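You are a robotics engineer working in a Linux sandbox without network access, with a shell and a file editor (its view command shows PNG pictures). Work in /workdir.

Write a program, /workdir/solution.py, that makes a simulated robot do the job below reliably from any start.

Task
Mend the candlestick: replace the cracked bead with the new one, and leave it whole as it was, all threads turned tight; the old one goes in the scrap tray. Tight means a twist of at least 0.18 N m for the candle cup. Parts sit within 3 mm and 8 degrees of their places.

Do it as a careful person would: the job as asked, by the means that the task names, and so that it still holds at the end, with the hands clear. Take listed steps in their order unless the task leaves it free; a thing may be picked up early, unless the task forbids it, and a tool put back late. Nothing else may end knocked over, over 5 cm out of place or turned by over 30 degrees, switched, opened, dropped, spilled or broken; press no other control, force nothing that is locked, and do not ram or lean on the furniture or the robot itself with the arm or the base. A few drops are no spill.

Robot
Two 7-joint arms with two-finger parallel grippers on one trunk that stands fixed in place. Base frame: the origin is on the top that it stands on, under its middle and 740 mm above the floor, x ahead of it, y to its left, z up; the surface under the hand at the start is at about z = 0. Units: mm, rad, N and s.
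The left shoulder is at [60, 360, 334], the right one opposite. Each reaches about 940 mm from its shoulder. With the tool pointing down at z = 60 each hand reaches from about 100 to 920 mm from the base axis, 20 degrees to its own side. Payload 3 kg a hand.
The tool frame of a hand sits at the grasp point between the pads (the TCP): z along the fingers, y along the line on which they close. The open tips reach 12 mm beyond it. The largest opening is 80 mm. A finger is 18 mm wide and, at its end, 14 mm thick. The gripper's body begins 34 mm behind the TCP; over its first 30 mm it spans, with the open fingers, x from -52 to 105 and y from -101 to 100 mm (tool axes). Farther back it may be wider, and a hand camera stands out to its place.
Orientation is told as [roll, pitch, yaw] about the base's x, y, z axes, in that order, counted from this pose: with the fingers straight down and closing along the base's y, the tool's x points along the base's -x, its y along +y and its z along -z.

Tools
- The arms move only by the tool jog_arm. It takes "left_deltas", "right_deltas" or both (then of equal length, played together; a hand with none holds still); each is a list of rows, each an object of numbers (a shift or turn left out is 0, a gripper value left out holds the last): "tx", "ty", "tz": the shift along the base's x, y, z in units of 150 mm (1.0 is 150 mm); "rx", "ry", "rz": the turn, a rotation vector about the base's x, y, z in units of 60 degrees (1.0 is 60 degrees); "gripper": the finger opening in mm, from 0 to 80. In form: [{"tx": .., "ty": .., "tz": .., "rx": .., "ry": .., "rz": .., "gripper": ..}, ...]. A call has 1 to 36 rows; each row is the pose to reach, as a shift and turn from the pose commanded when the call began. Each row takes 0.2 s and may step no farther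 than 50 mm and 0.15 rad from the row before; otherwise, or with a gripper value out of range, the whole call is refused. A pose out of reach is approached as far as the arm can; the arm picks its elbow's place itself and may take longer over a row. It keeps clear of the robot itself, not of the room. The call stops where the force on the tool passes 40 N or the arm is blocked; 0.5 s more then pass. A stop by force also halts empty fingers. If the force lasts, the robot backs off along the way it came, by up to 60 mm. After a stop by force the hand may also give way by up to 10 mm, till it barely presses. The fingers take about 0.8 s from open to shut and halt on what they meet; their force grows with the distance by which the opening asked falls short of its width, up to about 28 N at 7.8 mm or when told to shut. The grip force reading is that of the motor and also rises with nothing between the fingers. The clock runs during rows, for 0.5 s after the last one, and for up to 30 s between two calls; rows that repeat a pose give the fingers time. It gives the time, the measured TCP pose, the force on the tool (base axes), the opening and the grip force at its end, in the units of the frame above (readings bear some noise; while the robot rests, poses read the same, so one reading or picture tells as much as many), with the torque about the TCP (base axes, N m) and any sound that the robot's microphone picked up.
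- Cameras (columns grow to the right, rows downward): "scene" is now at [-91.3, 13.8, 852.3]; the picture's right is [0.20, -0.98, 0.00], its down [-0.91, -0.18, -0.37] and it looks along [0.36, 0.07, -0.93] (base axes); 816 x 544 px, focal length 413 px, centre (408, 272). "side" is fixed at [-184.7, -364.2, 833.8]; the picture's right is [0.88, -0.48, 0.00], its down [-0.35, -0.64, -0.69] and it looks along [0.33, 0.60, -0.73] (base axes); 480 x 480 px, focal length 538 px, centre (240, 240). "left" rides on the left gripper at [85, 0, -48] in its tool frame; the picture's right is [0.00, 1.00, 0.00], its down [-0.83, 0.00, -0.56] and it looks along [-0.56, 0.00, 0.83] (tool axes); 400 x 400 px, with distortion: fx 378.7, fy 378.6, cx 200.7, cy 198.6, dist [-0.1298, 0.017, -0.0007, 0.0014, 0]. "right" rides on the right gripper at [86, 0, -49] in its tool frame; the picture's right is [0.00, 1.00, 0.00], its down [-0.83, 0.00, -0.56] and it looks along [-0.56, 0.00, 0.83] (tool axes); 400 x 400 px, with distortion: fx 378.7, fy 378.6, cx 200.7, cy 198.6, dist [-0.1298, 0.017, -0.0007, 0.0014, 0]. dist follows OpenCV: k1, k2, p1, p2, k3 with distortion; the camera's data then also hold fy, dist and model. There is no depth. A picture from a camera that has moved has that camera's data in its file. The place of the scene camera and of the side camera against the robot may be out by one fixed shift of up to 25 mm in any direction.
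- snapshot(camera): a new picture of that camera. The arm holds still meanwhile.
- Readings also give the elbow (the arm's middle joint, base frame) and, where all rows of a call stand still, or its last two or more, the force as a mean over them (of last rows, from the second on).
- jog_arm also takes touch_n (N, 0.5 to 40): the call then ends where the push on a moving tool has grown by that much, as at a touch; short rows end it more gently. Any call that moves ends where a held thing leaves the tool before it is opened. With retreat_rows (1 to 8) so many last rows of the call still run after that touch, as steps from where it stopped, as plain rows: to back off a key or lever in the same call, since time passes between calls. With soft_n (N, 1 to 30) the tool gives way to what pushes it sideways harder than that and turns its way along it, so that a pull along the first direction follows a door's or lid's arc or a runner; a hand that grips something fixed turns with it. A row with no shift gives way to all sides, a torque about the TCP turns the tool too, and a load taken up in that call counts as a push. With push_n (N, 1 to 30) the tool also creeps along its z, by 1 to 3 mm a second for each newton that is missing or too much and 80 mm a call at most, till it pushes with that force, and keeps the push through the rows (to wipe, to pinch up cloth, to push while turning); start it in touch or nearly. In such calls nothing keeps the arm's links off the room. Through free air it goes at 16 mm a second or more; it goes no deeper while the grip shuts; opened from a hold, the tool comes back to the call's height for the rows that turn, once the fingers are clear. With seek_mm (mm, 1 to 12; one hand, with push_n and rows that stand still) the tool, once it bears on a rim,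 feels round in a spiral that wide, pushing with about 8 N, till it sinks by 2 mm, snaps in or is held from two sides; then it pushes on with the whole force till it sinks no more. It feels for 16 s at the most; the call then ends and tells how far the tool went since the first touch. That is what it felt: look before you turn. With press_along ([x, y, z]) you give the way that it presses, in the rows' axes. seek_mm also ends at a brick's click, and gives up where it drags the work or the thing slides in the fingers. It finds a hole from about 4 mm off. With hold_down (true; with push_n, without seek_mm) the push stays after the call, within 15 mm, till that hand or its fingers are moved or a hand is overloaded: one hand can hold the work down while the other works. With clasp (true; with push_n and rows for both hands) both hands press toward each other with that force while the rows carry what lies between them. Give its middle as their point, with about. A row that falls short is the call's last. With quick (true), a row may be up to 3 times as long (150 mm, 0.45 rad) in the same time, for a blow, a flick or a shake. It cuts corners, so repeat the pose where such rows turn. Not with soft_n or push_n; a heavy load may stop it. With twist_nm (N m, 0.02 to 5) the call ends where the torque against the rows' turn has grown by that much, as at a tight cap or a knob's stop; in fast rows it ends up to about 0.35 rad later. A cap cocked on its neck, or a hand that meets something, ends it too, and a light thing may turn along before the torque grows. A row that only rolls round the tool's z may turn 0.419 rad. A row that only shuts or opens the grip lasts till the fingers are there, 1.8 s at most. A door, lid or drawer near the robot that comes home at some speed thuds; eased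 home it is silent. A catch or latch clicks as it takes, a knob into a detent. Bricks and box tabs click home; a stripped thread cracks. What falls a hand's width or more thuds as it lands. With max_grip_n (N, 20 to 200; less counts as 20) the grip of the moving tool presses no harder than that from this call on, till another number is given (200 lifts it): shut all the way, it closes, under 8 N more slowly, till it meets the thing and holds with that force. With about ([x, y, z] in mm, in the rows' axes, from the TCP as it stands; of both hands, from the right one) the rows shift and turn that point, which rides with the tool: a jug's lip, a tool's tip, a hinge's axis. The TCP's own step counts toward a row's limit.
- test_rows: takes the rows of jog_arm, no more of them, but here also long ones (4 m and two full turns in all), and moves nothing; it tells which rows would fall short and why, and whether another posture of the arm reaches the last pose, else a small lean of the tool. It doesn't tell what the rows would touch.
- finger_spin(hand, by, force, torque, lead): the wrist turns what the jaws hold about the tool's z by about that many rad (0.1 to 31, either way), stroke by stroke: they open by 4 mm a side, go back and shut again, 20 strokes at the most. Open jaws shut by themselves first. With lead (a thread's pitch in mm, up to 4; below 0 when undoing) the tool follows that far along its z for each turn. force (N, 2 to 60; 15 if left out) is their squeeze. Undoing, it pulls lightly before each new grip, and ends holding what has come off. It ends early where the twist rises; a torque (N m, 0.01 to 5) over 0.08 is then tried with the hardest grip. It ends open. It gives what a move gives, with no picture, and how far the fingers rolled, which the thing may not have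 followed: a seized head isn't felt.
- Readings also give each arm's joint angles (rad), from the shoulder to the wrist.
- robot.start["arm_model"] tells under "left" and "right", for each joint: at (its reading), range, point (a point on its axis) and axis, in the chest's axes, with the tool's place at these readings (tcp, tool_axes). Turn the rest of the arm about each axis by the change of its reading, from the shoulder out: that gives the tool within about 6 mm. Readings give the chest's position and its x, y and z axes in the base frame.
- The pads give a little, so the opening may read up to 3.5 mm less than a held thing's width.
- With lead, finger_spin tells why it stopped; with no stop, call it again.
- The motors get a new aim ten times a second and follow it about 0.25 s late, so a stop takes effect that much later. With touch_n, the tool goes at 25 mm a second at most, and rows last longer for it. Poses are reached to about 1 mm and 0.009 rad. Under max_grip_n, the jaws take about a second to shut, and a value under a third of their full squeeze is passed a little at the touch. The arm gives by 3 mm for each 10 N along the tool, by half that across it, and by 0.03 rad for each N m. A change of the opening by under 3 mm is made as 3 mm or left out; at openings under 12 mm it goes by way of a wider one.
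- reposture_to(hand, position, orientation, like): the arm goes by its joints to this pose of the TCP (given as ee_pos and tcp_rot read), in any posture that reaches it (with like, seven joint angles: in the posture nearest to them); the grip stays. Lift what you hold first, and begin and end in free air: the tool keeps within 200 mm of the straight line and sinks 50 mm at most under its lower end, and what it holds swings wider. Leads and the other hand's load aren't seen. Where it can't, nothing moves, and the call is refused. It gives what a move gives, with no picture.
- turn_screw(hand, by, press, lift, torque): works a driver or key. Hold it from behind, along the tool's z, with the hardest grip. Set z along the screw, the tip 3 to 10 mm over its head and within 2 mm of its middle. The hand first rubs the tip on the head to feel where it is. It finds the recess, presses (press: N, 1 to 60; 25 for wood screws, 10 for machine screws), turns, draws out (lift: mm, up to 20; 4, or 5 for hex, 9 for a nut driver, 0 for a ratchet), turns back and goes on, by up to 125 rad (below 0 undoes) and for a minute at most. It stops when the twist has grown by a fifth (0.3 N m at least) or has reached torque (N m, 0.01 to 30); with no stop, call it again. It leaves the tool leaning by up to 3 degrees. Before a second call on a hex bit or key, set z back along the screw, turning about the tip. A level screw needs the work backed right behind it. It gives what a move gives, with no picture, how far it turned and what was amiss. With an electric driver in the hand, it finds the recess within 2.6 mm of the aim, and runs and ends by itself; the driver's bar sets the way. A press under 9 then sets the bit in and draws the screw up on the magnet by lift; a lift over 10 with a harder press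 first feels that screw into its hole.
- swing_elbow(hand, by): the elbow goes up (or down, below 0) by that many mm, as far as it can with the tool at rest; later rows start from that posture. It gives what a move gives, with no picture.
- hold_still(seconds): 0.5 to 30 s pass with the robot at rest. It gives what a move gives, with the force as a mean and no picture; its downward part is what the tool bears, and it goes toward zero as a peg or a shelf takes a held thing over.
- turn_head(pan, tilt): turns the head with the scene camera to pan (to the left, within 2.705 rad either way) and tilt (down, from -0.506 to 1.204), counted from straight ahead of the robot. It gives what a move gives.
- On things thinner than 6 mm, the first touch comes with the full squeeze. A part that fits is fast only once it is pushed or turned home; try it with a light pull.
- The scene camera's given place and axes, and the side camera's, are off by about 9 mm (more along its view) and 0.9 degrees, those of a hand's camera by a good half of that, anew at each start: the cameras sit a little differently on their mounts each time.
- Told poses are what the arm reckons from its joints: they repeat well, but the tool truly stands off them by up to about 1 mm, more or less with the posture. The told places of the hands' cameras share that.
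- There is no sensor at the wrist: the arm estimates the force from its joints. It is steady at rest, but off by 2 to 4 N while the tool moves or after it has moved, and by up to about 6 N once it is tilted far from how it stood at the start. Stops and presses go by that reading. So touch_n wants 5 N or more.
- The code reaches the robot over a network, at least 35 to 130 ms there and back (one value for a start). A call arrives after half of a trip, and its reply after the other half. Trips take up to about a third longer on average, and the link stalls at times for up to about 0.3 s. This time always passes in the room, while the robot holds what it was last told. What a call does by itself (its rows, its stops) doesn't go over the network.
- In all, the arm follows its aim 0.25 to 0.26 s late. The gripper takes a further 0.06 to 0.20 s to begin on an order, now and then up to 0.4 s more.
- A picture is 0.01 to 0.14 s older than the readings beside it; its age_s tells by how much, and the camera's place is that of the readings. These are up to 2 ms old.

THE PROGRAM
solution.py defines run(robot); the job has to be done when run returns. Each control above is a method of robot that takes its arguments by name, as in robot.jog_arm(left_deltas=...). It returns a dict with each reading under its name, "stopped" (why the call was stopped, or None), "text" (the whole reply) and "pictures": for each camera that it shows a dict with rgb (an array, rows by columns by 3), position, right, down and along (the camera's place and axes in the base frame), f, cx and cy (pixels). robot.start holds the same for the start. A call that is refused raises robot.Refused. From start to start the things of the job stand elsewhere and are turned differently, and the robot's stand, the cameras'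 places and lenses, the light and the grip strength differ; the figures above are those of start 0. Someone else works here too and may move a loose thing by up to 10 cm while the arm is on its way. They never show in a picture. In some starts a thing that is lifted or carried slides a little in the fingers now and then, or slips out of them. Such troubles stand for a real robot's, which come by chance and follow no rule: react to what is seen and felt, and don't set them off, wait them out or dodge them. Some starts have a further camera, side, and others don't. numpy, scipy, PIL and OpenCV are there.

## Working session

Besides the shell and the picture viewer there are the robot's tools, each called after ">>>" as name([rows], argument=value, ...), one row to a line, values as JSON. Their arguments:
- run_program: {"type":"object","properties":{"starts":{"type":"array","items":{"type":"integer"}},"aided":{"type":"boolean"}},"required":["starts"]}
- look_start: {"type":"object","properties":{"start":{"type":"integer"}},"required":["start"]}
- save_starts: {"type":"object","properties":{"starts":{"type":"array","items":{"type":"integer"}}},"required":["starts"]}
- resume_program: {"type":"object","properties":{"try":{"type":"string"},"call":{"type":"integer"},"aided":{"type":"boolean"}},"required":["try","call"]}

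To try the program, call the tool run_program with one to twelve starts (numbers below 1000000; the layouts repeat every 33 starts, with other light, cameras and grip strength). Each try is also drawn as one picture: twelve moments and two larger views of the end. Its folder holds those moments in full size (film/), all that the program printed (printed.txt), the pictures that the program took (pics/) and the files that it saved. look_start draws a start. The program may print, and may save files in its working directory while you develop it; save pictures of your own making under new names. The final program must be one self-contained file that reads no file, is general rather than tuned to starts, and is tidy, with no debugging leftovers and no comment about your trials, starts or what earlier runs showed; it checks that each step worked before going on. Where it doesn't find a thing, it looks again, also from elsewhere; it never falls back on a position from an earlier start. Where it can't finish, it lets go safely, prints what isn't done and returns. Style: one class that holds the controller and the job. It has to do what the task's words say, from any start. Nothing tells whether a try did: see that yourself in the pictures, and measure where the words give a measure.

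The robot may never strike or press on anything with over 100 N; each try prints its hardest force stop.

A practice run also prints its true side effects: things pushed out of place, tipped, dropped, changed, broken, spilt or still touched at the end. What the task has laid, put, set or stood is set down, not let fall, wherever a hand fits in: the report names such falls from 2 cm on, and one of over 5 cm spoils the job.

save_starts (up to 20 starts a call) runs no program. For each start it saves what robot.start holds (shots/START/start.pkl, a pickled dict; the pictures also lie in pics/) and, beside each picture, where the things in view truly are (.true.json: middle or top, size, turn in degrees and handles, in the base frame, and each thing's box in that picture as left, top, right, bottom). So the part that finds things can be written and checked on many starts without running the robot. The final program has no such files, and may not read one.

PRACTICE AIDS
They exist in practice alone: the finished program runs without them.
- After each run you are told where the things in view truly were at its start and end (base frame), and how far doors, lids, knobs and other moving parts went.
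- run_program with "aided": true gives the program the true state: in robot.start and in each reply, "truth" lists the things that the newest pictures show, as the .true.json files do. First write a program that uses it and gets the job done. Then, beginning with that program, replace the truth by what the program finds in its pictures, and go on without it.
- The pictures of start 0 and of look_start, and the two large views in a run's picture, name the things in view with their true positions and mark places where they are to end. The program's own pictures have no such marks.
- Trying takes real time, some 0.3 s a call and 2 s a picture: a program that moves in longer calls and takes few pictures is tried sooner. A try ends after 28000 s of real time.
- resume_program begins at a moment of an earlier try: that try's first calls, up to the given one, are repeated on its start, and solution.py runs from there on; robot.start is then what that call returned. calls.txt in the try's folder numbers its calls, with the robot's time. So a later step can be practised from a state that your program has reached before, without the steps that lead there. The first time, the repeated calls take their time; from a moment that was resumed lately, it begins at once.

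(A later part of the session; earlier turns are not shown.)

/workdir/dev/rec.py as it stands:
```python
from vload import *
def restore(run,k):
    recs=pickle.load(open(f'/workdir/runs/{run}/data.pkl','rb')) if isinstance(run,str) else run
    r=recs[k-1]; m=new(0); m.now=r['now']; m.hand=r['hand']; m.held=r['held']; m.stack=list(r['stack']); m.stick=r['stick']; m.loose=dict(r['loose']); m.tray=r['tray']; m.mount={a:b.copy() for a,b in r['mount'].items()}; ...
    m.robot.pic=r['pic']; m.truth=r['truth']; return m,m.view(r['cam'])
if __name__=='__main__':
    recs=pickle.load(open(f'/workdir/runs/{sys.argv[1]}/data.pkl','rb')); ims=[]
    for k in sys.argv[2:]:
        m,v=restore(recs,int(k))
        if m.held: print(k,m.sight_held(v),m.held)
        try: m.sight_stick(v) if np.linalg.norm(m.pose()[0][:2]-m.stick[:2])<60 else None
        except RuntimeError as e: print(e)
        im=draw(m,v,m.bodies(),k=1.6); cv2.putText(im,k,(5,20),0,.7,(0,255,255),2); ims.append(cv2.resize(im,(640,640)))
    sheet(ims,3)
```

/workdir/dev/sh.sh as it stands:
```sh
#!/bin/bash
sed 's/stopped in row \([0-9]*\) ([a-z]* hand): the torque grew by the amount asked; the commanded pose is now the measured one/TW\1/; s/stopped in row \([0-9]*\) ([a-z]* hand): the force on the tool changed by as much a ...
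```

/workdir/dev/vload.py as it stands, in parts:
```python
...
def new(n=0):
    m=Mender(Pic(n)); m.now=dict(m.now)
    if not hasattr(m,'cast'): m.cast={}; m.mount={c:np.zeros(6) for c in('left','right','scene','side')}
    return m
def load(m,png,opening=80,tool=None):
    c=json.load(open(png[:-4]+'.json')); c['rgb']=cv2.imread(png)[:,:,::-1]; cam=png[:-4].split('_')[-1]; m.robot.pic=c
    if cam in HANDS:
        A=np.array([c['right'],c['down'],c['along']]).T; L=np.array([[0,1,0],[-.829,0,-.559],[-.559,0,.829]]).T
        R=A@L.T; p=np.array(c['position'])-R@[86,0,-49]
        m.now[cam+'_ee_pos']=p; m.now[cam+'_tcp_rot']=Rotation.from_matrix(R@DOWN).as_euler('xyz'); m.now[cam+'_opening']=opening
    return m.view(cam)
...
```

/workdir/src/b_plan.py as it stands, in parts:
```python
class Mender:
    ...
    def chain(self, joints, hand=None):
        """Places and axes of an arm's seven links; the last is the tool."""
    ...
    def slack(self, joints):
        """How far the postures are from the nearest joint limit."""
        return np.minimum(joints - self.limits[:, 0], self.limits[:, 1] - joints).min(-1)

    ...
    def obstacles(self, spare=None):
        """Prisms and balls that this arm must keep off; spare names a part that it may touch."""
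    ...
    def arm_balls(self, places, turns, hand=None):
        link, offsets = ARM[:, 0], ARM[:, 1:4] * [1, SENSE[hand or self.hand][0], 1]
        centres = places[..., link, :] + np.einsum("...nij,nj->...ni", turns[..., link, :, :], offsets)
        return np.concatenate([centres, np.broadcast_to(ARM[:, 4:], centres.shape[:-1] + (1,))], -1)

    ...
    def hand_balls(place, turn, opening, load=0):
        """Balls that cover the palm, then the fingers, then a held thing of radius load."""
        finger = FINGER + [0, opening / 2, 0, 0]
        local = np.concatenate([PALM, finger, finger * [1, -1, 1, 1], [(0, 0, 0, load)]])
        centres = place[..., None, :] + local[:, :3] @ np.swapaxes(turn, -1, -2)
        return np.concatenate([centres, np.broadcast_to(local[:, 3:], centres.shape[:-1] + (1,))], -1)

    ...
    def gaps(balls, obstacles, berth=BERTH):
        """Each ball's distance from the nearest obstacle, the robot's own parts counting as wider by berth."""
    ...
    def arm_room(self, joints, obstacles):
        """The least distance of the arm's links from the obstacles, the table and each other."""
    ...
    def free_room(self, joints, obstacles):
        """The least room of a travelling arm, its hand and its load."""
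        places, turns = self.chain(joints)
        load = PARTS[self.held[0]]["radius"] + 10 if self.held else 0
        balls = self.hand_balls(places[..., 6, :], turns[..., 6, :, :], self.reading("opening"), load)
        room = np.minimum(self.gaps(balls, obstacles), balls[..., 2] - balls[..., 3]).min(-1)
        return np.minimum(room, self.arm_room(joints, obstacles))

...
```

```bash
cd /workdir && ls -t exp | head -20; for f in $(ls -t exp/*.py | head -4); do echo "## $f"; head -50 $f; done; grep -l seek_mm -r exp dev src_old src_ctx3 src_ctx4 runs/*/printed.txt runs/*/calls.txt 2>/dev/null
```

```text
p7.py
p6.py
p5.py
e1.py
e2.py
## exp/p7.py

def prepare(m):
    def go():
        import os
        r=m.robot; rng=np.random.default_rng(int(abs(r.truth['bead']['centre'][0]*1000+r.truth['bead']['centre'][1]))); data=[]
        m.survey(); T=r.truth
        m.stick=np.array([*T['candlestick foot']['centre'][:2],0.]); m.loose={'new':(np.array(T['bead']['centre']),UP)}
        def hop(q):
            pl,tu=m.chain(q); q0=m.joints()
            try:
                m.now=r.reposture_to(hand=m.hand,position=pl[6].tolist(),like=q.tolist(),orientation=Rotation.from_matrix(tu[6]@DOWN).as_euler('xyz').tolist()); res=m.now['stopped'] or 'ok'
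            except r.Refused as e: res='R '+str(e)
            data.append(dict(hand=m.hand,q0=q0,q=q,end=m.joints(),other=m.joints(HANDS[1-HANDS.index(m.hand)]),res=res)); return res=='ok'
        try:
          for hand in HANDS:
            try: m.take_over(hand)
            except Exception as e: print(e); break
            oh=HANDS[1-HANDS.index(hand)]; m.hand=oh; sd=np.sign(SHOULDER[oh][1])
            Q=m.postures(np.array([410.,490*sd,380]),m.aim(0.4*sd,0.)); Q=Q[(m.slack(Q)>0.2)&(m.free_room(Q,m.obstacles())>30)&(abs(Q[:,4])<1.5)]
            print('other',m.travel(Q[abs(Q[:,0]-rng.uniform(-1.7,1.7)).argmin()]),m.joints()); m.hand=hand
            home=m.joints(); trail=[home]
            ob=m.obstacles()
            for it in range(200):
                if it%20==0:
                    sd=np.sign(SHOULDER[hand][1])*(1 if it<100 else -1); a=rng.uniform(0.5,1.9); rad=rng.uniform(150,200)
                    target=np.array([60+rad*np.cos(a),sd*(360-rad*np.sin(a)),rng.choice([90,180,180,240])]); lean=0.7 if target[2]<100 else 0
                q0=m.joints(); Q=q0+rng.normal(size=(400,7))*np.array([.2,.15,.25,.15,.3,.25,.5])*rng.uniform(.3,1,(400,1))
                Q=Q[m.slack(Q)>0.06]; pl,tu=m.chain(Q); Q=Q[tu[:,6,2,2]<-0.45]
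                if not len(Q): continue
                room=m.free_room(Q,ob); pl,tu=m.chain(Q)
                want=rng.uniform(2,35)
                cost=np.linalg.norm(pl[:,6]-target,axis=1)/3+40*abs(np.arccos(-tu[:,6,2,2])-lean)+abs(room-want)+1000*(room<3)
                for i in np.argsort(cost)[:10]:
                    if m.free_room(np.linspace(q0,Q[i],8),ob).min()>2: hop(Q[i]); break
            for d in data[::-1]:
                if d['hand']==hand and d['res']=='ok' and m.free_room(np.linspace(m.joints(),home,30),ob).min()<30: hop(d['q0'])
        finally: pickle.dump(data,open('hops.pkl','wb'))
    m.run=go
## exp/p6.py

def prepare(m):
    def go():
        import os
        r=m.robot; rng=np.random.default_rng(int(abs(r.truth['bead']['centre'][0]*1000+r.truth['bead']['centre'][1]))); data=[]
        m.survey(); T=r.truth
        m.stick=np.array([*T['candlestick foot']['centre'][:2],0.]); m.loose={'new':(np.array(T['bead']['centre']),UP)}
        def hop(q):
            pl,tu=m.chain(q); q0=m.joints()
            try:
                m.now=r.reposture_to(hand=m.hand,position=pl[6].tolist(),like=q.tolist(),orientation=Rotation.from_matrix(tu[6]@DOWN).as_euler('xyz').tolist()); res=m.now['stopped'] or 'ok'
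            except r.Refused as e: res='R '+str(e)
            data.append(dict(hand=m.hand,q0=q0,q=q,end=m.joints(),other=m.joints(HANDS[1-HANDS.index(m.hand)]),res=res)); return res=='ok'
        try:
          for hand in HANDS:
            try: m.take_over(hand)
            except Exception as e: print(e); break
            home=m.joints(); trail=[home]
            ob=m.obstacles()
            for it in range(170):
                if it%25==0: target=np.array([rng.uniform(0,200),rng.uniform(-260,260),rng.uniform(30,260)])
                q0=m.joints(); Q=q0+rng.normal(size=(400,7))*np.array([.2,.15,.25,.15,.3,.25,.4])
                Q=Q[m.slack(Q)>0.06]; pl,tu=m.chain(Q); Q=Q[tu[:,6,2,2]<-0.45]
                if not len(Q): continue
                room=m.free_room(Q,ob); pl,tu=m.chain(Q)
                want=rng.uniform(5,60)
                cost=np.linalg.norm(pl[:,6]-target,axis=1)/6+abs(room-want)+1000*(room<3)
                for i in np.argsort(cost)[:10]:
                    if m.free_room(np.linspace(q0,Q[i],8),ob).min()>2: hop(Q[i]); break
            for d in data[::-1]:
                if d['hand']==hand and d['res']=='ok' and m.free_room(np.linspace(m.joints(),home,30),ob).min()<30: hop(d['q0'])
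        finally: pickle.dump(data,open('hops.pkl','wb'))
    m.run=go
## exp/p5.py

def prepare(m):
    def go():
        r=m.robot
        m.survey(); m.take_over('left')
        m.stick=np.array([52.,-145,0])
        for q,turnyaw in (([0.66,0.22,0.69,2.1,0.42,1.19,0.88],None),):
            print('travel',m.travel(np.array(q)), m.joints(), m.pose()[0], m.joints('right'))
        p,R=m.pose()
        keys = ("tx", "ty", "tz", "rx", "ry", "rz")
        for d in ([0,-120,0],[-150,0,0],[0,0,-150],[-40,0,-150],[0,100,0]):
            rows=[dict(zip(keys,[*(np.array(d)/150*t),0,0,0])) for t in np.arange(1,31)/30]
            rep=r.test_rows(left_deltas=rows); print(d,{k:v for k,v in rep.items() if k not in('pictures',)})
        # move until stall
        for d in ([0,-120,0],[-150,0,60]):
            m.slide(p+d,R,6); print('went',d,m.pose()[0]-p,m.joints().tolist(),m.now['text'][:600]); m.slide(p,R,6)
    m.run=go
## exp/e1.py

def prepare(m):
    def go():
        m.stick = np.array([265.6, 125.8, 0.0]); m.stack = list(MENDED); m.overview = {}; m.hand = "right"
        m.mount["right"] = np.array([-0.748, 4.063, -5.405, 0.00193, 0.00619, -0.01243]); m.cast["right"] = np.array([0.027, 0.002])
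        m.leaflet = (471, 207, math.radians(-96))
        s = m.robot
        def rel():
            return (s.truth["candle cup"]["yaw"] - s.truth["candlestick foot"]["yaw"] + 180) % 360 - 180
        span, place, turn = m.seize_cup(-1)
        for k in range(6):
            if k:
                m.regrip(place, turn, -1); print("   q after regrip", m.joints())
            m.roll(-span, 0.3, 3, push_n=11)
            print("rel", rel())
        m.regrip(place, turn, -1)
        for k in range(16):
            m.roll(-0.06, 0.03, 1, push_n=11)
            a = m.reading("moment")[2]
            print(f"STEP rel {rel()} foot {s.truth['candlestick foot']['yaw']} M {a}")
        m.grip(46); print("open M", m.reading("moment")[2], rel())
        for push, step in ((11, .06), (11, .06), (11, .2), (11, .2), (14, .06), (14, .2), (17, .06), (17, .2), (20, .06), (20, .2), (8, .06), (8, .2)):
            m.let_go("cup")
            span, place, turn = m.seize_cup(-1)
            b = m.reading("moment")[2]; f0 = s.truth['candlestick foot']['yaw']
            m.roll(-0.4, step, 5, push_n=push)
            a = m.reading("moment")[2]; f1 = s.truth['candlestick foot']['yaw']; F = m.reading("contact_force")[2]
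            m.grip(46)
            print(f"FIRM push {push} {step} F {F} rel {rel()} foot {f1 - f0} before {b} end {a} open {m.reading('moment')[2]}")
    m.run = go
```

```bash
cd /workdir && for r in runs/020_* runs/026_*; do echo $r ok $(grep -A1 "'touch_n': 6" $r/log.txt | grep -c "touch_n': 6") miss $(grep -c "find the rod" $r/log.txt); done; bash dev/sh.sh 026_start7 230 | awk '/pick \(new/{f=1} f' | head -120
```

```text
runs/020_start1 ok 8 miss 0
runs/020_start10 ok 9 miss 0
runs/020_start11 ok 10 miss 2
runs/020_start15 ok 8 miss 0
runs/020_start2 ok 8 miss 0
runs/020_start22 ok 34 miss 20
runs/020_start3 ok 8 miss 0
runs/020_start4 ok 10 miss 2
runs/020_start6 ok 8 miss 0
runs/020_start7 ok 4 miss 0
runs/020_start8 ok 4 miss 0
runs/020_start9 ok 5 miss 0
runs/026_start14 ok 9 miss 1
runs/026_start15 ok 8 miss 0
runs/026_start16 ok 13 miss 4
runs/026_start18 ok 10 miss 1
runs/026_start19 ok 16 miss 7
runs/026_start2 ok 16 miss 6
runs/026_start22 ok 10 miss 2
runs/026_start25 ok 10 miss 2
runs/026_start27 ok 8 miss 0
runs/026_start7 ok 14 miss 4
runs/026_start8 ok 9 miss 1
runs/026_start9 ok 9 miss 1
[223] t=357 cpu=34 pick (new) right
entered row 1395 q [1.72,0.32,-0.43,2.43,0.6,1.0,-0.18] p [121.0,18.9,76.2] t=364
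[226] picture 30 right
locate new ([89.84,-2.21,18.0],0.00,0.95) true [90,-3,18] y27 t0
loose new ([90.27,-2.04,18.0],[0.0,0.0,1.0]) true [90,-3,18] y27 t0
[228] {'touch_n': 10} p[94.5,2.1,28.1] yaw 1.05 F[1.8,-0.5,0.8] M[0.05,0.19,0.0] op 56.7  None 
settle False [[1.02,-0.05,1.66,0.11],[1.02,0.05,1.66,0.11],[1.02,-0.05,1.66,0.11],[1.02,-0.05,1.66,0.11]]
Trouble: the fingers missed the new bead.
[234] t=375 cpu=35 pick (new) right
route 3
entered row 1235 q [1.1,0.34,0.25,2.38,0.15,0.96,0.07] p [111.2,28.7,72.5] t=380
[238] picture 31 right
locate new ([89.72,-2.57,18.0],0.00,0.94) true [90,-3,18] y27 t0
loose new ([90.22,-2.08,18.0],[-0.0,-0.0,1.0]) true [90,-3,18] y27 t0
[240] {'touch_n': 10} p[97.3,9.1,35.3] yaw 1.21 F[2.0,0.4,-0.1] M[-0.02,0.29,0.05] op 56.7  None 
settle False [[5.06,6.87,13.55,0.19],[5.06,6.77,13.55,0.19],[5.06,6.77,13.55,0.21],[5.06,6.77,13.55,0.21]]
Trouble: the fingers missed the new bead.
[246] t=390 cpu=36 pick (new) right
route 3
entered row 645 q [0.4,0.46,0.84,2.43,-0.01,0.9,0.22] p [119.5,22.5,76.5] t=396
[251] picture 32 right
locate new ([89.07,-0.88,18.0],0.00,0.95) true [90,-3,18] y27 t0
loose new ([89.74,-1.91,18.0],[0.0,-0.0,1.0]) true [90,-3,18] y27 t0
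[253] {'touch_n': 10} p[95.6,4.3,31.5] yaw 1.13 F[2.7,-1.2,1.0] M[0.1,0.34,-0.06] op 56.7  None 
settle False [[3.19,2.17,5.36,0.25],[3.19,2.07,5.26,0.25],[3.19,2.07,5.26,0.25],[3.19,2.07,5.36,0.25]]
Trouble: the fingers missed the new bead.
[259] t=406 cpu=38 pick (new) right
route 3
entered row 157 q [0.46,0.3,0.55,2.67,1.1,0.8,0.62] p [137.0,-20.8,64.1] t=411
[263] picture 33 right
locate new ([88.72,-2.55,18.0],0.00,0.89) true [90,-3,18] y27 t0
loose new ([90.07,-2.02,18.0],[0.0,-0.0,1.0]) true [90,-3,18] y27 t0
[265] {'touch_n': 10} p[93.9,-5.0,26.3] yaw -0.78 F[1.5,0.7,0.6] M[0.11,0.1,0.11] op 56.7  None 
seized (new,[-2.54,0.0,9.41],[0.73,-0.22,-0.65]) op 37.2 grip 31.1 true [90,-3,18] y27 t1 foot [217,127,81] y-150 t0
[268] t=419 cpu=39 park () right
route 4
[273] reposture_to {'hand': 'right'} p[253.3,52.4,44.7] yaw -0.20 F[1.2,0.2,-0.9] M[0.23,-0.02,0.14] op 37.2 [0.372,0.496,0.749,2.475,1.4,0.126,-0.105] stopped (right hand): the force on the tool passed its limit at 40 N (the read
Trouble: the arm was stopped on its way: stopped (right hand): the force on the tool passed its limit at 40 N (the readings are from after the stop); the commanded pose is now the measured one.
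[273] t=431 cpu=39 park () right
route 4
entered row 178 q [0.17,1.17,1.17,2.57,0.45,-0.36,1.54] p [64.1,142.1,64.6] t=440
[279] picture 34 right
held True (new,[-2.78,-0.09,8.96],[0.73,-0.22,-0.65]) world [60.07,145.4,56.79] tilt 0.2 true [60,145,56] y-2 t1
[280] {'touch_n': 14} p[37.8,171.0,33.3] yaw -1.29 F[1.7,-0.6,-0.1] M[0.19,0.09,0.19] op 37.2  None 
[281] {'touch_n': 10} p[34.9,177.0,29.8] yaw -1.29 F[1.2,1.1,0.4] M[0.06,-0.03,0.17] op 37.2  None 
[282] {'touch_n': 6} p[34.3,176.6,26.2] yaw -1.29 F[-0.8,2.3,-0.7] M[0.02,-0.12,0.08] op 37.2 [0.332,1.304,1.101,2.419,0.422,-0.405,1.522] TOUCH4
[285] picture 35 right
locate new ([26.82,180.94,18.0],0.00,0.87) true [30,180,18] y-2 t0
loose new ([30.04,180.63,18.0],[0.0,-0.0,1.0]) true [30,180,18] y-2 t0
[285] t=448 cpu=40 pick (new) right
route 3
entered row 16 q [0.35,0.85,1.03,2.5,0.3,-0.09,1.5] p [63.9,153.2,63.4] t=452
[289] picture 36 right
locate new ([28.23,180.91,18.0],0.00,0.90) true [30,180,18] y-2 t0
loose new ([30.08,180.63,18.0],[0.0,0.0,1.0]) true [30,180,18] y-2 t0
[291] {'touch_n': 10} p[33.6,176.7,17.8] yaw -0.69 F[1.0,0.4,-0.5] M[0.08,0.08,0.13] op 57.0  None 
settle True [[0.66,0.14,0.18,0.31],[-0.04,1.04,-0.02,0.31],[-0.54,-0.46,0.08,0.4],[-0.64,0.14,-0.02,0.27]]
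seized (new,[3.8,0.0,2.69],[0.65,-0.0,-0.76]) op 38.4 grip 30.8 true [30,180,18] y-2 t0 foot [217,127,81] y-150 t0
[297] t=463 cpu=41 thread () right
entered row 5 q [0.88,0.68,0.5,1.53,-0.25,1.73,0.15] p [226.5,163.3,189.1] t=470
[302] picture 37 right
held True (new,[3.12,0.46,1.73],[0.65,-0.0,-0.76]) world [225.14,160.04,189.8] tilt 0.3 true [226,159,190] y112 t0
fit [0.12,-0.01,-0.0,0.0,-0.02,-0.03] support [0.99,1.0,0.5]
stick [217.02,127.72,-0.0] top [217.0,127.69,51.0] true [217,127,81] y-150 t0 [217,127,51] y-150 t0
settle True [[-0.07,-0.08,0.29,0.37],[0.03,-0.18,-0.11,0.37],[0.13,0.82,-0.31,0.3],[0.13,-0.28,-0.21,0.62]]
[308] {'touch_n': 6} p[218.3,131.0,170.8] yaw 1.30 F[2.1,-0.1,-0.6] M[-0.07,0.22,-0.05] op 38.4  None 
[309] {'touch_n': 10} p[218.5,131.4,89.5] yaw 1.31 F[0.9,-0.6,0.5] M[-0.04,0.22,0.08] op 38.4  None 
[312] picture 38 right
fit [-0.16,0.11,0.0,0.0,0.0,0.0,0.5,0.13] support [0.98,0.0,0.96,0.72]
stick [216.86,127.82,0.0] top [217.36,127.95,90.0] true [217,127,81] y-150 t0 [218,127,90] y113 t0
[312] t=484 cpu=42 pick (flat) right
route 3
entered row 146 q [0.1,0.14,0.65,2.85,1.14,0.68,0.3] p [212.1,-113.9,63.4] t=492
[318] picture 39 right
locate flat ([173.51,-164.78,9.5],0.00,0.34) true [162,-178,10] y-71 t0
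Trouble: the flat bead isn't where it was.
[318] t=492 cpu=43 search (flat) right
entered row 7 q [0.62,-0.09,0.6,2.4,0.07,0.82,-0.67] p [226.5,92.0,243.9] t=495
[320] picture 40 right
fit [0.32,-0.13,-0.0,0.0,0.05,0.05,0.35,0.12,0.04,-0.1] support [0.69,0.96,1.0,0.04,0.83]
[321] picture 41 right
locate flat ([118.23,352.0,9.5],0.00,0.27) true [162,-178,10] y-71 t0
[321] t=495 cpu=43 stand_by () right
route 3
entered row 0 q [1.19,-0.19,-1.84,2.23,-0.01,2.14,0.03] p [276.2,-523.7,315.5] t=507
[328] picture 42 scene
locate flat ([161.52,-179.87,9.5],0.00,0.95) true [162,-178,10] y-71 t0
[328] t=507 cpu=44 pick (flat) right
route 3
entered row 36 q [2.15,0.43,-1.08,2.7,0.57,1.08,-0.3] p [188.5,-152.4,63.7] t=515
[333] picture 43 right
locate flat ([160.86,-177.35,9.5],0.00,0.98) true [162,-178,10] y-71 t0
loose flat ([161.53,-177.61,9.5],[-0.0,0.0,1.0]) true [162,-178,10] y-71 t0
[336] {'touch_n': 10} p[161.5,-177.1,17.0] yaw 0.80 F[2.6,0.2,-0.8] M[-0.04,0.36,-0.11] op 60.3  None 
settle True [[0.07,-0.39,0.72,0.29],[0.17,-0.49,-0.38,0.16],[-0.13,0.81,-0.18,0.37],[-0.03,-0.29,0.12,0.26]]
seized (flat,[-5.32,0.0,5.98],[0.64,-0.0,-0.76]) op 42.3 grip 31.4 true [161,-178,10] y-72 t1 foot [217,127,81] y-150 t0
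[342] t=526 cpu=45 thread () right
entered row 21 q [1.24,0.08,-0.18,2.44,1.12,0.78,0.95] p [239.1,105.1,189.7] t=533
[346] picture 44 right
held True (flat,[-4.47,-0.03,6.22],[0.64,-0.0,-0.76]) world [238.68,105.49,182.06] tilt 0.2 true [239,105,182] y-161 t1
fit [-0.14,-0.04,0.0,0.0,0.0,-0.0,0.57,0.03] support [1.0,0.0,1.0,0.62]
stick [216.72,127.78,0.0] top [217.28,127.81,90.0] true [217,127,81] y-150 t0 [218,127,90] y113 t0
settle True [[-0.26,0.3,-0.14,0.32],[0.64,0.0,-0.34,0.44],[-0.56,-0.2,0.26,0.47],[0.94,0.0,-0.34,0.29]]
[352] {'touch_n': 6} p[217.2,127.8,176.9] yaw -0.78 F[0.5,-0.3,-0.7] M[0.09,-0.01,0.01] op 42.3 [1.269,0.131,-0.14,2.403,1.182,0.738,0.948] TOUCH5
Trouble: the flat bead didn't find the rod.
[353] t=540 cpu=46 thread () right
route 3
entered row 5 q [1.24,0.6,0.05,1.57,-0.04,1.68,-0.01] p [224.9,159.5,189.0] t=546
[357] picture 45 right
held True (flat,[-5.13,0.41,5.43],[0.64,-0.0,-0.76]) world [224.65,160.04,181.55] tilt 0.3 true [225,159,181] y-41 t1
fit [0.45,-0.04,0.0,0.0,0.0,0.0,0.29,0.18] support [0.97,0.0,1.0,0.47]
stick [217.16,127.74,0.0] top [217.45,127.92,90.0] true [217,127,81] y-150 t0 [218,127,90] y113 t0
settle True [[-0.35,0.31,-0.25,0.34],[0.85,0.01,0.75,0.5],[-0.35,0.21,-0.35,0.39],[-0.35,0.01,-0.15,0.29]]
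[363] {'touch_n': 6} p[218.0,127.8,170.3] yaw 1.31 F[0.0,-1.0,-1.2] M[-0.17,0.13,-0.08] op 42.3  None 
[364] {'touch_n': 10} p[217.6,128.2,125.6] yaw 1.31 F[1.3,-3.7,2.7] M[-0.18,0.15,-0.22] op 42.3  None 
[367] picture 46 right
fit [-0.29,0.35,0.0,0.0,-0.0,-0.0,0.0,-0.0,-0.22,0.65] support [0.98,0.0,0.0,0.95,0.72]
stick [216.87,128.1,0.0] top [216.65,128.75,117.5] true [217,127,81] y-150 t0 [217,128,118] y-41 t0
[367] t=559 cpu=47 pick (small) right
route 3
```

```bash
cd /workdir && bash dev/sh.sh 026_start7 200 | grep -E "loose flat|loose small|loose cup|loose cracked"; sed -n 268,275p runs/026_start7/calls.txt | cut -c1-400; cat > /tmp/p.py <<'EOF'
import sys; sys.path.insert(0,'/workdir/dev')
from rec import *
m,v=restore('026_start7',33); m.overview={}; m.leaflet=(440,206,math.radians(-87))
m.held=('new',np.array([-2.54,0,9.41]),np.array([0.73,-0.22,-0.65])); m.loose.pop('new'); m.now['right_opening']=37.2
o=m.obstacles(); q=np.array([0.372,0.496,0.749,2.475,1.4,0.126,-0.105]); pl,tu=m.chain(q)
print(pl[6],m.free_room(q,o),m.arm_room(q,o)); 
for b in np.r_[m.arm_balls(pl,tu)[12:],m.hand_balls(pl[6],tu[6],37,30)]: print(b.round(),round(b[2]-b[3]),m.gaps(b[None],o).round())
print(m.loose)
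EOF
python3 /tmp/p.py
```

```text
loose cup ([239.9,-0.79,20.0],[0.0,-0.0,1.0]) true [241,-1,20] y45 t0
loose small ([300.36,-89.39,13.0],[0.0,0.0,1.0]) true [301,-90,13] y76 t0
loose flat ([180.73,-91.01,9.5],[-0.0,0.0,1.0]) true [181,-92,10] y-74 t0
loose cracked ([38.01,-154.1,23.97],[0.64,0.6,0.48]) true [38,-154,22] y150 t0
loose flat ([161.53,-177.61,9.5],[-0.0,0.0,1.0]) true [162,-178,10] y-71 t0
loose small ([300.08,-89.66,13.0],[-0.0,0.0,1.0]) true [301,-90,13] y76 t0
loose cup ([237.83,-1.92,20.0],[0.0,-0.0,1.0]) true [239,-3,20] y46 t0
loose cup ([239.93,1.18,20.0],[-0.0,-0.0,1.0]) true [240,0,20] y-35 t0
loose cup ([240.01,0.88,20.0],[-0.0,-0.0,1.0]) true [240,0,20] y-35 t0
268 420.8 s reposture_to
269 423.1 s reposture_to
270 427.5 s reposture_to
271 429.6 s reposture_to
272 431.3 s reposture_to
273 432.8 s reposture_to
274 434.3 s reposture_to
275 436.4 s reposture_to
[251.85085256  52.38951538  44.25119687] -5.836582660675049 52.35194396972656
[ 256. -111.  475.   57.] 418 [228.]
[263. -59. 436.  50.] 386 [189.]
[272.  -4. 404.  38.] 366 [166.]
[271.  22. 366.  38.] 328 [144.]
[267.  41. 331.  40.] 291 [130.]
[258.  56. 284.  50.] 234 [95.]
[237.  11. 267.  50.] 217 [106.]
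[225. -15. 257.  48.] 209 [121.]
[264. -27. 240.  48.] 192 [98.]
[310. -52. 251.  50.] 201 [64.]
[297. -30. 206.  46.] 160 [57.]
[285.  -8. 163.  46.] 117 [52.]
[268. -48. 137.  26.] 111 [77.]
[260. -68. 127.  25.] 102 [72.]
[294.  63. 149.  12.] 137 [71.]
[302.  88. 159.  14.] 145 [62.]
[237. -45.  57.  17.] 40 [13.]
[246. -21.  67.  17.] 50 [10.]
[255.   5.  77.  17.] 60 [20.]
[264.  30.  88.  17.] 71 [34.]
[273.  56.  98.  17.] 81 [56.]
[282.  82. 108.  17.] 91 [50.]
[291. 106. 118.  17.] 101 [54.]
[246. -54.  84.  21.] 63 [35.]
[259. -19.  99.  21.] 78 [38.]
[271.  17. 113.  21.] 92 [54.]
[284.  53. 128.  21.] 107 [63.]
[296.  89. 143.  21.] 122 [55.]
[277.   6. 135.  32.] 103 [63.]
[303.  20.  80.  16.] 64 [37.]
[307.  12.  96.  16.] 80 [37.]
[234.  23. 132.   9.] 123 [84.]
[215.  29. 132.   9.] 123 [85.]
[189.  44. 118.  14.] 104 [66.]
[193.  37. 133.  14.] 119 [77.]
[176.  47. 123.  14.] 109 [71.]
[180.  39. 137.  14.] 123 [79.]
[259.  76.  51.   9.] 42 [23.]
[263.  72.  64.  12.] 52 [34.]
[267.  68.  77.  14.] 63 [41.]
[243.  31.  32.   9.] 23 [3.]
[246.  23.  44.  12.] 32 [-6.]
[249.  15.  55.  14.] 41 [1.]
[252.  52.  44.  30.] 14 [5.]
{'cup': (array([239.90196005,  -0.79472013,  20.00000966]), array([ 5.81674382e-07, -8.34541098e-07,  1.00000000e+00])), 'small': (array([300.36346827, -89.39218719,  13.00000009]), array([9.30548546e-09, 1.74165067e-09, 1.00000000e+00])), 'flat': (array([180.72630492, -91.00834352,   9.50000167]), array([-5.63376396e-08,  1.27773259e-07,  1.00000000e+00])), 'cracked': (array([  38.00900412, -154.09980515,   23.96834245]), array([0.64156639, 0.59606292, 0.48280592]))}
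```

View /workdir/runs/026_start7/film.png

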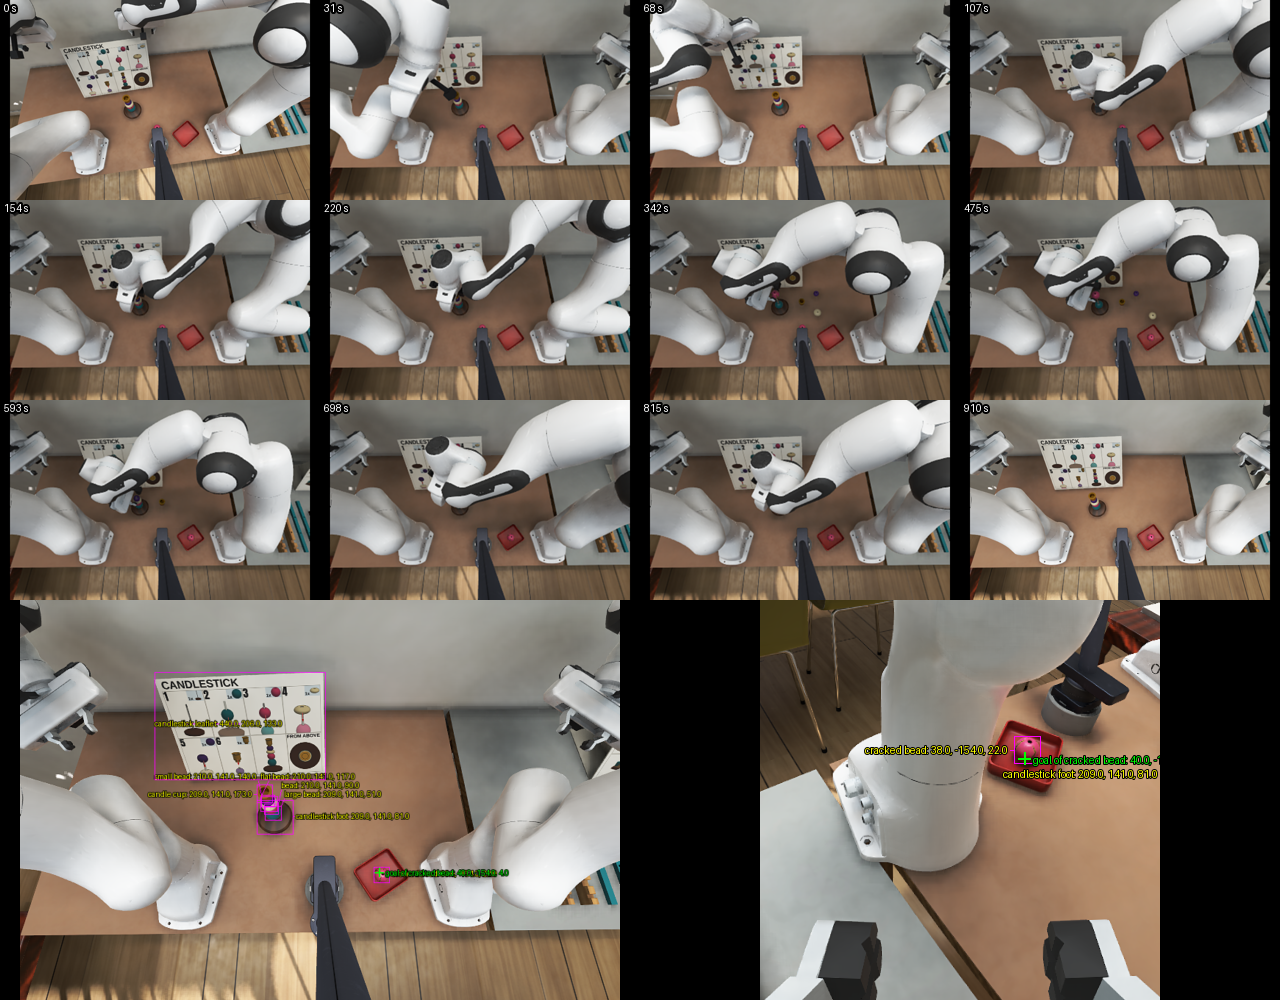

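```bash
cd /workdir && cat > /tmp/p.py <<'EOF'
import sys; sys.path.insert(0,'/workdir/dev')
from vload import *
D=sum((pickle.load(open(f,'rb')) for f in glob.glob('/workdir/runs/02[45]*/hops.pkl')),[])
ok=[d for d in D if d['res']=='ok']; e=np.array([abs(d['end']-d['q']).max() for d in ok]); print(len(ok),np.percentile(e,[50,90,99,100]))
print([str(d['res'])[:150] for d in D if d['res']!='ok' and not d['res'].startswith('R')][:10])
import collections; print(collections.Counter(d['res'][:140] for d in D if d['res']!='ok').most_common(6))
EOF
python3 /tmp/p.py; bash dev/sh.sh 026_start25 250 | grep -B14 -A6 "come up cleanly"; bash dev/sh.sh 026_start25 250 | grep -B10 -A3 "get over the rod";  bash dev/sh.sh 026_start15 250 | grep -B8 -A3 "get over the rod"; grep -h REFUSED runs/026*/log.txt | cut -c1-200
```

```text
4731 [0.0232369  0.074      0.2037     0.60670048]
['stopped (right hand): the arm was blocked (hand on something outside); the commanded pose is now the measured one', 'stopped (right hand): the arm was blocked (hand on something outside); the commanded pose is now the measured one', "stopped (left hand): the arm was blocked (arm near the robot's body); the commanded pose is now the measured one"]
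[('R it found no way there; nothing moved', 358), ('stopped (right hand): the arm was blocked (hand on something outside); the commanded pose is now the measured one', 2), ("stopped (left hand): the arm was blocked (arm near the robot's body); the commanded pose is now the measured one", 1)]
[263] {'touch_n': 10} p[226.8,108.9,125.1] yaw -1.31 F[0.5,2.4,0.5] M[-0.34,0.02,0.33] op 42.8 [-0.129,0.25,1.173,2.553,-0.377,1.234,0.068] TOUCH9
[266] picture 33 left
fit [-0.01,-0.54,0.0,-0.0,-0.0,-0.0,-0.0,0.0,0.16,0.23] support [0.97,0.0,0.0,1.0,0.59]
stick [226.83,107.92,0.0] top [226.99,108.15,117.5] true [226,108,81] y-90 t0 [227,108,118] y-74 t0
[266] t=397 cpu=35 pick (small) left
route 3
entered row 86 q [-0.4,0.16,0.96,2.87,-0.45,0.92,0.06] p [235.7,268.8,63.7] t=405
[272] picture 34 left
locate small ([209.95,301.11,13.0],0.00,0.93) true [211,301,13] y-102 t0
loose small ([211.09,301.56,13.0],[-0.0,-0.0,1.0]) true [211,301,13] y-102 t0
[274] {'touch_n': 10} p[211.9,299.0,16.8] yaw -0.95 F[1.9,0.5,0.3] M[-0.07,0.16,0.37] op 49.6  None 
settle True [[0.74,-0.23,0.22,0.39],[-0.46,0.57,0.22,0.49],[0.04,-0.43,0.12,0.23],[0.14,0.47,0.22,0.39]]
seized (small,[-1.3,-0.0,5.18],[0.64,-0.0,-0.76]) op 32.6 grip 22.3 true [211,302,13] y-102 t0 foot [226,108,81] y-90 t0
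[280] {} p[235.3,268.1,63.6] yaw -0.94 F[-0.4,1.1,-1.2] M[-0.14,0.03,0.18] op 0.0 [-0.387,0.154,0.942,2.871,-0.438,0.913,0.054] stopped in row 5 (left hand): the held thing left the tool; the commanded pose is now the measured one 
Trouble: the small bead didn't come up cleanly.
[280] t=415 cpu=36 search (small) left
entered row 9 q [0.53,-0.58,0.47,2.83,0.33,0.87,-3.22] p [253.5,81.4,243.1] t=422
[284] picture 35 left
fit [0.16,0.13,-0.0,0.0,0.12,-0.15,0.32,0.1,0.03,0.45,0.02,0.06] support [0.69,0.96,0.95,0.93,0.05,0.75]
[285] picture 36 left
locate small ([242.78,267.07,13.0],0.00,0.93) true [244,264,13] y-107 t0
loose new ([89.83,-61.72,18.0],[-0.0,0.0,1.0]) true [89,-62,18] y156 t0
[202] {'touch_n': 10} p[95.1,-60.5,17.7] yaw 0.26 F[0.4,0.4,-0.4] M[-0.22,0.06,0.07] op 54.4  None 
seized (new,[3.91,0.0,2.86],[0.52,-0.0,-0.85]) op 38.4 grip 23.3 true [89,-62,18] y156 t0 foot [226,108,81] y-90 t0
[205] t=322 cpu=30 thread () left
entered row 22 q [0.94,-0.09,-0.09,2.55,0.18,1.21,0.22] p [257.6,89.3,190.5] t=325
[208] picture 27 left
held True (new,[4.14,0.32,2.8],[0.52,-0.0,-0.85]) world [253.43,92.07,190.27] tilt 0.0 true [253,92,190] y112 t1
fit [-0.05,0.02,0.0,-0.0,0.1,0.02] support [0.98,1.0,0.56]
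stick [226.63,107.91,0.0] top [226.73,107.93,51.0] true [226,108,81] y-90 t0 [226,108,51] y-90 t0
settle False [[0.01,-0.44,0.07,0.17],[-0.19,-0.24,-0.43,0.13],[-0.19,-0.24,-0.43,0.13],[0.71,0.86,0.67,0.17]]
Trouble: can't get over the rod.
[213] t=330 cpu=31 thread () left
entered row 18 q [0.55,-0.13,0.61,2.57,-0.16,1.19,-0.34] p [226.2,70.8,190.3] t=333
[216] picture 28 left
seized (cup,[0.25,-0.0,6.3],[-0.0,-0.0,-1.0]) op 29.6 grip 30.2 true [150,-181,20] y-99 t0 foot [239,-81,81] y136 t0
[271] t=392 cpu=33 thread () left
entered row 21 q [1.09,0.07,0.08,2.37,-0.01,0.7,0.38] p [262.4,-104.3,198.7] t=395
[274] picture 38 left
held True (cup,[1.03,0.63,4.85],[-0.01,-0.0,-1.0]) world [262.14,-103.17,193.84] tilt 0.2 true [262,-104,192] y-47 t0
fit [0.46,0.42,0.0,-0.0,-0.13,0.02,-0.37,-0.27,-0.36,0.02,0.21,-0.41] support [1.0,0.96,1.0,1.0,0.94,1.0]
stick [239.89,-80.83,0.0] top [240.1,-81.24,140.0] true [239,-81,81] y136 t0 [239,-81,140] y152 t0
settle False [[0.54,0.27,0.84,0.32],[0.24,-0.43,-0.36,0.52],[0.44,-0.43,0.74,0.45],[-1.16,0.47,-0.76,0.32]]
Trouble: can't get over the rod.
[279] t=400 cpu=34 thread () left
entered row 17 q [0.83,0.07,0.39,2.38,-0.03,0.7,-0.58] p [230.4,-112.6,196.6] t=404
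[282] picture 39 left
      [3] reposture_to REFUSED it found no way there; nothing moved
      [17] reposture_to REFUSED it found no way there; nothing moved
      [3] reposture_to REFUSED it found no way there; nothing moved
      [687] reposture_to REFUSED it found no way there; nothing moved
      [750] reposture_to REFUSED it found no way there; nothing moved
      [826] reposture_to REFUSED it found no way there; nothing moved
      [925] reposture_to REFUSED it found no way there; nothing moved
      [927] reposture_to REFUSED it found no way there; nothing moved
      [1157] reposture_to REFUSED it found no way there; nothing moved
      [11] reposture_to REFUSED it found no way there; nothing moved
      [552] reposture_to REFUSED it found no way there; nothing moved
      [3] reposture_to REFUSED it found no way there; nothing moved
      [2] reposture_to REFUSED it found no way there; nothing moved
      [34] reposture_to REFUSED it found no way there; nothing moved
      [3] reposture_to REFUSED it found no way there; nothing moved
      [635] reposture_to REFUSED it found no way there; nothing moved
      [637] reposture_to REFUSED it found no way there; nothing moved
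      [639] reposture_to REFUSED it found no way there; nothing moved
      [642] reposture_to REFUSED it found no way there; nothing moved
      [644] reposture_to REFUSED it found no way there; nothing moved
      [720] reposture_to REFUSED it found no way there; nothing moved
      [3] reposture_to REFUSED it found no way there; nothing moved
```

```bash
cd /workdir && cat > /tmp/p.py <<'EOF'
import sys; sys.path.insert(0,'/workdir/dev')
from vload import *
m=new(0)
D=sum((pickle.load(open(f,'rb')) for f in glob.glob('/workdir/runs/02[45]*/hops.pkl')),[])
for d in D:
    if d['res']!='ok' and not d['res'].startswith('R'):
        v=d['q']-d['q0']; t=(d['end']-d['q0'])@v/(v@v); print(d['res'][:70],v.round(2),t.round(2),(d['end']-d['q0']-t*v).round(2))
ok=[d for d in D if d['res']=='ok' and abs(d['end']-d['q']).max()>0.2]
for d in ok[:25]: print(d['q'].round(2),(d['end']-d['q']).round(2),m.slack(d['q']).round(2))
EOF
python3 /tmp/p.py; bash dev/sh.sh 026_start25 330 | grep -B6 -A6 "passed its limit"; grep -h "reposture_to {" runs/0*/log.txt | cut -c1-260
```

```text
stopped (right hand): the arm was blocked (hand on something outside); [-0.11  0.07  0.09  0.03 -0.02 -0.05 -0.06] 0.96 [-0.   -0.01  0.   -0.   -0.01 -0.01  0.01]
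stopped (right hand): the arm was blocked (hand on something outside); [ 0.12  0.02 -0.1  -0.02  0.19 -0.14 -0.15] 0.84 [-0.01  0.    0.01 -0.    0.    0.01 -0.01]
stopped (left hand): the arm was blocked (arm near the robot's body);  [ 0.1  -0.14  0.04 -0.12 -0.13 -0.09  0.56] 0.59 [ 0.01 -0.01 -0.02  0.01  0.03 -0.    0.01]
[0.41 0.02 0.83 2.57 0.3  0.78 1.05] [ 0.24 -0.   -0.24 -0.    0.    0.    0.  ] 0.47
[ 0.93 -0.03  0.39  2.63 -0.12  0.6   1.33] [-0.24 -0.01  0.25  0.    0.01 -0.01 -0.01] 0.41
[ 1.15 -0.    0.29  2.9   0.61 -0.14  1.78] [-0.19  0.01  0.21 -0.01  0.11  0.   -0.08] 0.14
[ 1.51 -0.01  0.14  2.94  2.19 -0.04 -1.1 ] [-0.39 -0.01  0.41  0.02 -0.06  0.02  0.07] 0.09
[ 0.64 -0.    1.03  2.94  1.77  0.2  -0.89] [ 0.25  0.01 -0.25 -0.    0.01 -0.01 -0.02] 0.1
[ 0.21  0.02  0.24  2.88  1.18  1.15 -0.74] [ 0.3   0.   -0.3  -0.    0.    0.01  0.  ] 0.16
[ 0.46 -0.    0.18  2.66  0.56  1.28  0.01] [-0.31 -0.    0.31  0.    0.   -0.    0.  ] 0.37
[ 1.19  0.03  0.15  2.87 -2.55 -0.46  1.25] [-0.23  0.    0.23 -0.01 -0.02  0.    0.02] 0.11
[ 1.29  0.07  0.15  2.87 -2.63 -0.4   1.29] [-0.2   0.    0.21 -0.   -0.03  0.01  0.04] 0.17
[ 0.96 -0.23  0.55  2.86 -2.11 -0.15  1.42] [ 0.    0.02  0.04 -0.04 -0.19  0.    0.23] 0.18
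[ 1.78  0.04 -0.38  2.97 -1.92 -0.2   0.82] [-0.24  0.    0.25 -0.02 -0.07  0.01  0.09] 0.06
[ 1.6   0.05 -0.56  2.94 -1.84 -0.38  0.6 ] [-0.29 -0.    0.29 -0.   -0.01  0.01  0.01] 0.1
[ 0.8  -0.02  0.19  2.63  0.69  0.97  1.07] [-0.24 -0.    0.24 -0.    0.    0.    0.  ] 0.4
[ 0.56 -0.01  0.81  2.51  1.34  1.04 -0.12] [-0.21 -0.    0.21 -0.    0.    0.01 -0.  ] 0.53
[-0.07 -0.03  0.73  2.86  0.71  1.13 -1.1 ] [-0.2  -0.01  0.2   0.    0.01  0.01 -0.01] 0.18
[ 1.64 -0.01 -0.75  2.91  0.11  0.92 -2.23] [-0.22  0.01  0.22 -0.    0.01  0.01 -0.01] 0.13
[0.7  0.04 0.49 2.9  0.06 1.03 0.32] [ 0.24 -0.   -0.23 -0.    0.02  0.   -0.02] 0.13
[ 0.11 -0.01  1.5   2.46  1.11  0.3   1.32] [ 0.33  0.01 -0.33  0.   -0.   -0.01 -0.  ] 0.58
[ 0.8   0.01  0.78  2.43  0.72  0.77 -0.08] [-0.25 -0.    0.26  0.    0.   -0.   -0.01] 0.6
[ 1.55 -0.05 -0.29  2.84 -0.75  0.36  0.51] [-0.22  0.    0.23  0.    0.01 -0.01 -0.  ] 0.19
[ 2.54  0.   -1.09  2.72 -0.47  0.13  0.16] [-0.2  -0.    0.2   0.   -0.01  0.    0.01] 0.32
[ 1.57 -0.03 -0.23  2.48 -2.61  0.12  0.24] [ 0.26 -0.   -0.26 -0.    0.01 -0.   -0.01] 0.26
[ 1.83 -0.03 -0.49  2.48 -2.6   0.12  0.23] [-0.22  0.    0.22 -0.   -0.01  0.    0.02] 0.26
[ 1.86  0.03 -0.5   2.57 -2.77  0.16  0.08] [-0.26 -0.    0.26  0.    0.02  0.01 -0.03] 0.09
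[ 2.38 -0.03 -0.7   2.84  2.77 -0.24 -1.87] [ 0.2  -0.01 -0.18  0.01 -0.05 -0.    0.07] 0.09
[167] t=267 cpu=24 park () left
entered row 130 q [0.8,0.13,0.52,2.84,0.16,0.86,0.15] p [79.0,146.5,61.6] t=272
[170] picture 21 left
held True (flat,[-0.25,0.17,-0.42],[0.64,0.0,-0.77]) world [79.38,146.18,61.76] tilt 0.3 true [79,146,61] y-74 t1
[171] {'touch_n': 14} p[63.0,176.1,24.5] yaw -1.04 F[2.3,1.4,0.7] M[-0.11,0.19,0.49] op 42.2  None 
[172] {'touch_n': 10} p[59.7,179.7,18.2] yaw -1.05 F[1.2,1.6,-1.3] M[-0.03,0.12,0.4] op 42.2  None 
[173] {'touch_n': 6} p[59.5,180.1,15.2] yaw -1.05 F[1.7,0.8,1.3] M[-0.18,0.07,0.45] op 42.2 [0.887,0.309,0.438,2.897,0.11,0.644,0.192] stopped in row 3 (left hand): the force on the tool passed its limit at 40 N (the readings are from after the  
[176] picture 22 left
locate flat ([58.92,180.36,9.5],0.00,0.91) true [60,180,10] y-74 t0
loose flat ([59.9,180.36,9.5],[-0.0,-0.0,1.0]) true [60,180,10] y-74 t0
[176] t=280 cpu=25 take_bead (cracked) left
route 3
entered row 19 q [0.92,0.16,0.18,2.43,-0.17,1.25,-0.09] p [237.8,67.9,135.3] t=284
      [192] reposture_to {'hand': 'right'} p[57.2, 112.1, 84.3] yaw 0.80 F[-1.5, -1.3, 0.0] M[0.04, -0.13, -0.07] op 53.6 [1.061, 0.543, 0.408, 2.056, 0.152, 1.162, 0.553] stopped (right hand): the force on the tool passed its limit at 54 N (the readings are f
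      [193] reposture_to {'hand': 'right'} p[51.6, 125.7, 76.8] yaw 0.74 F[0.0, -2.0, 0.3] M[0.18, -0.17, -0.17] op 53.6 [1.079, 0.55, 0.403, 2.065, 0.169, 1.075, 0.606] stopped (right hand): the force on the tool passed its limit at 59 N (the readings are fro
      [194] reposture_to {'hand': 'right'} p[51.7, 126.8, 72.2] yaw 0.73 F[0.3, -1.6, -0.6] M[0.12, -0.07, -0.01] op 53.6 [1.08, 0.559, 0.4, 2.063, 0.168, 1.063, 0.614] stopped (right hand): the force on the tool passed its limit at 40 N (the readings are from
      [170] reposture_to {'hand': 'left'} p[118.1, -187.4, 95.9] yaw -3.00 F[-1.5, -0.6, -1.4] M[0.24, -0.31, 0.05] op 79.9 [0.527, 0.716, 1.056, 2.307, -1.904, 1.063, -0.23] stopped (left hand): the arm was blocked (arm near the robot's body); the commanded p
      [198] reposture_to {'hand': 'right'} p[150.4, 200.7, 100.4] yaw -0.42 F[1.5, 1.0, -0.8] M[-0.04, 0.03, -0.05] op 79.9 [0.597, 0.574, 0.733, 2.414, -0.03, -0.136, 1.693] stopped (right hand): the arm was blocked (hand on something outside); the commanded 
      [205] reposture_to {'hand': 'right'} p[143.3, 192.2, 91.3] yaw -0.57 F[2.0, -0.1, 0.7] M[-0.05, 0.14, 0.03] op 79.9 [0.361, 0.742, 0.981, 2.412, 0.309, -0.094, 1.424] stopped (right hand): the arm was blocked (hand on something outside); the commanded po
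      [273] reposture_to {'hand': 'right'} p[253.3, 52.4, 44.7] yaw -0.20 F[1.2, 0.2, -0.9] M[0.23, -0.02, 0.14] op 37.2 [0.372, 0.496, 0.749, 2.475, 1.4, 0.126, -0.105] stopped (right hand): the force on the tool passed its limit at 40 N (the readings are fro
```

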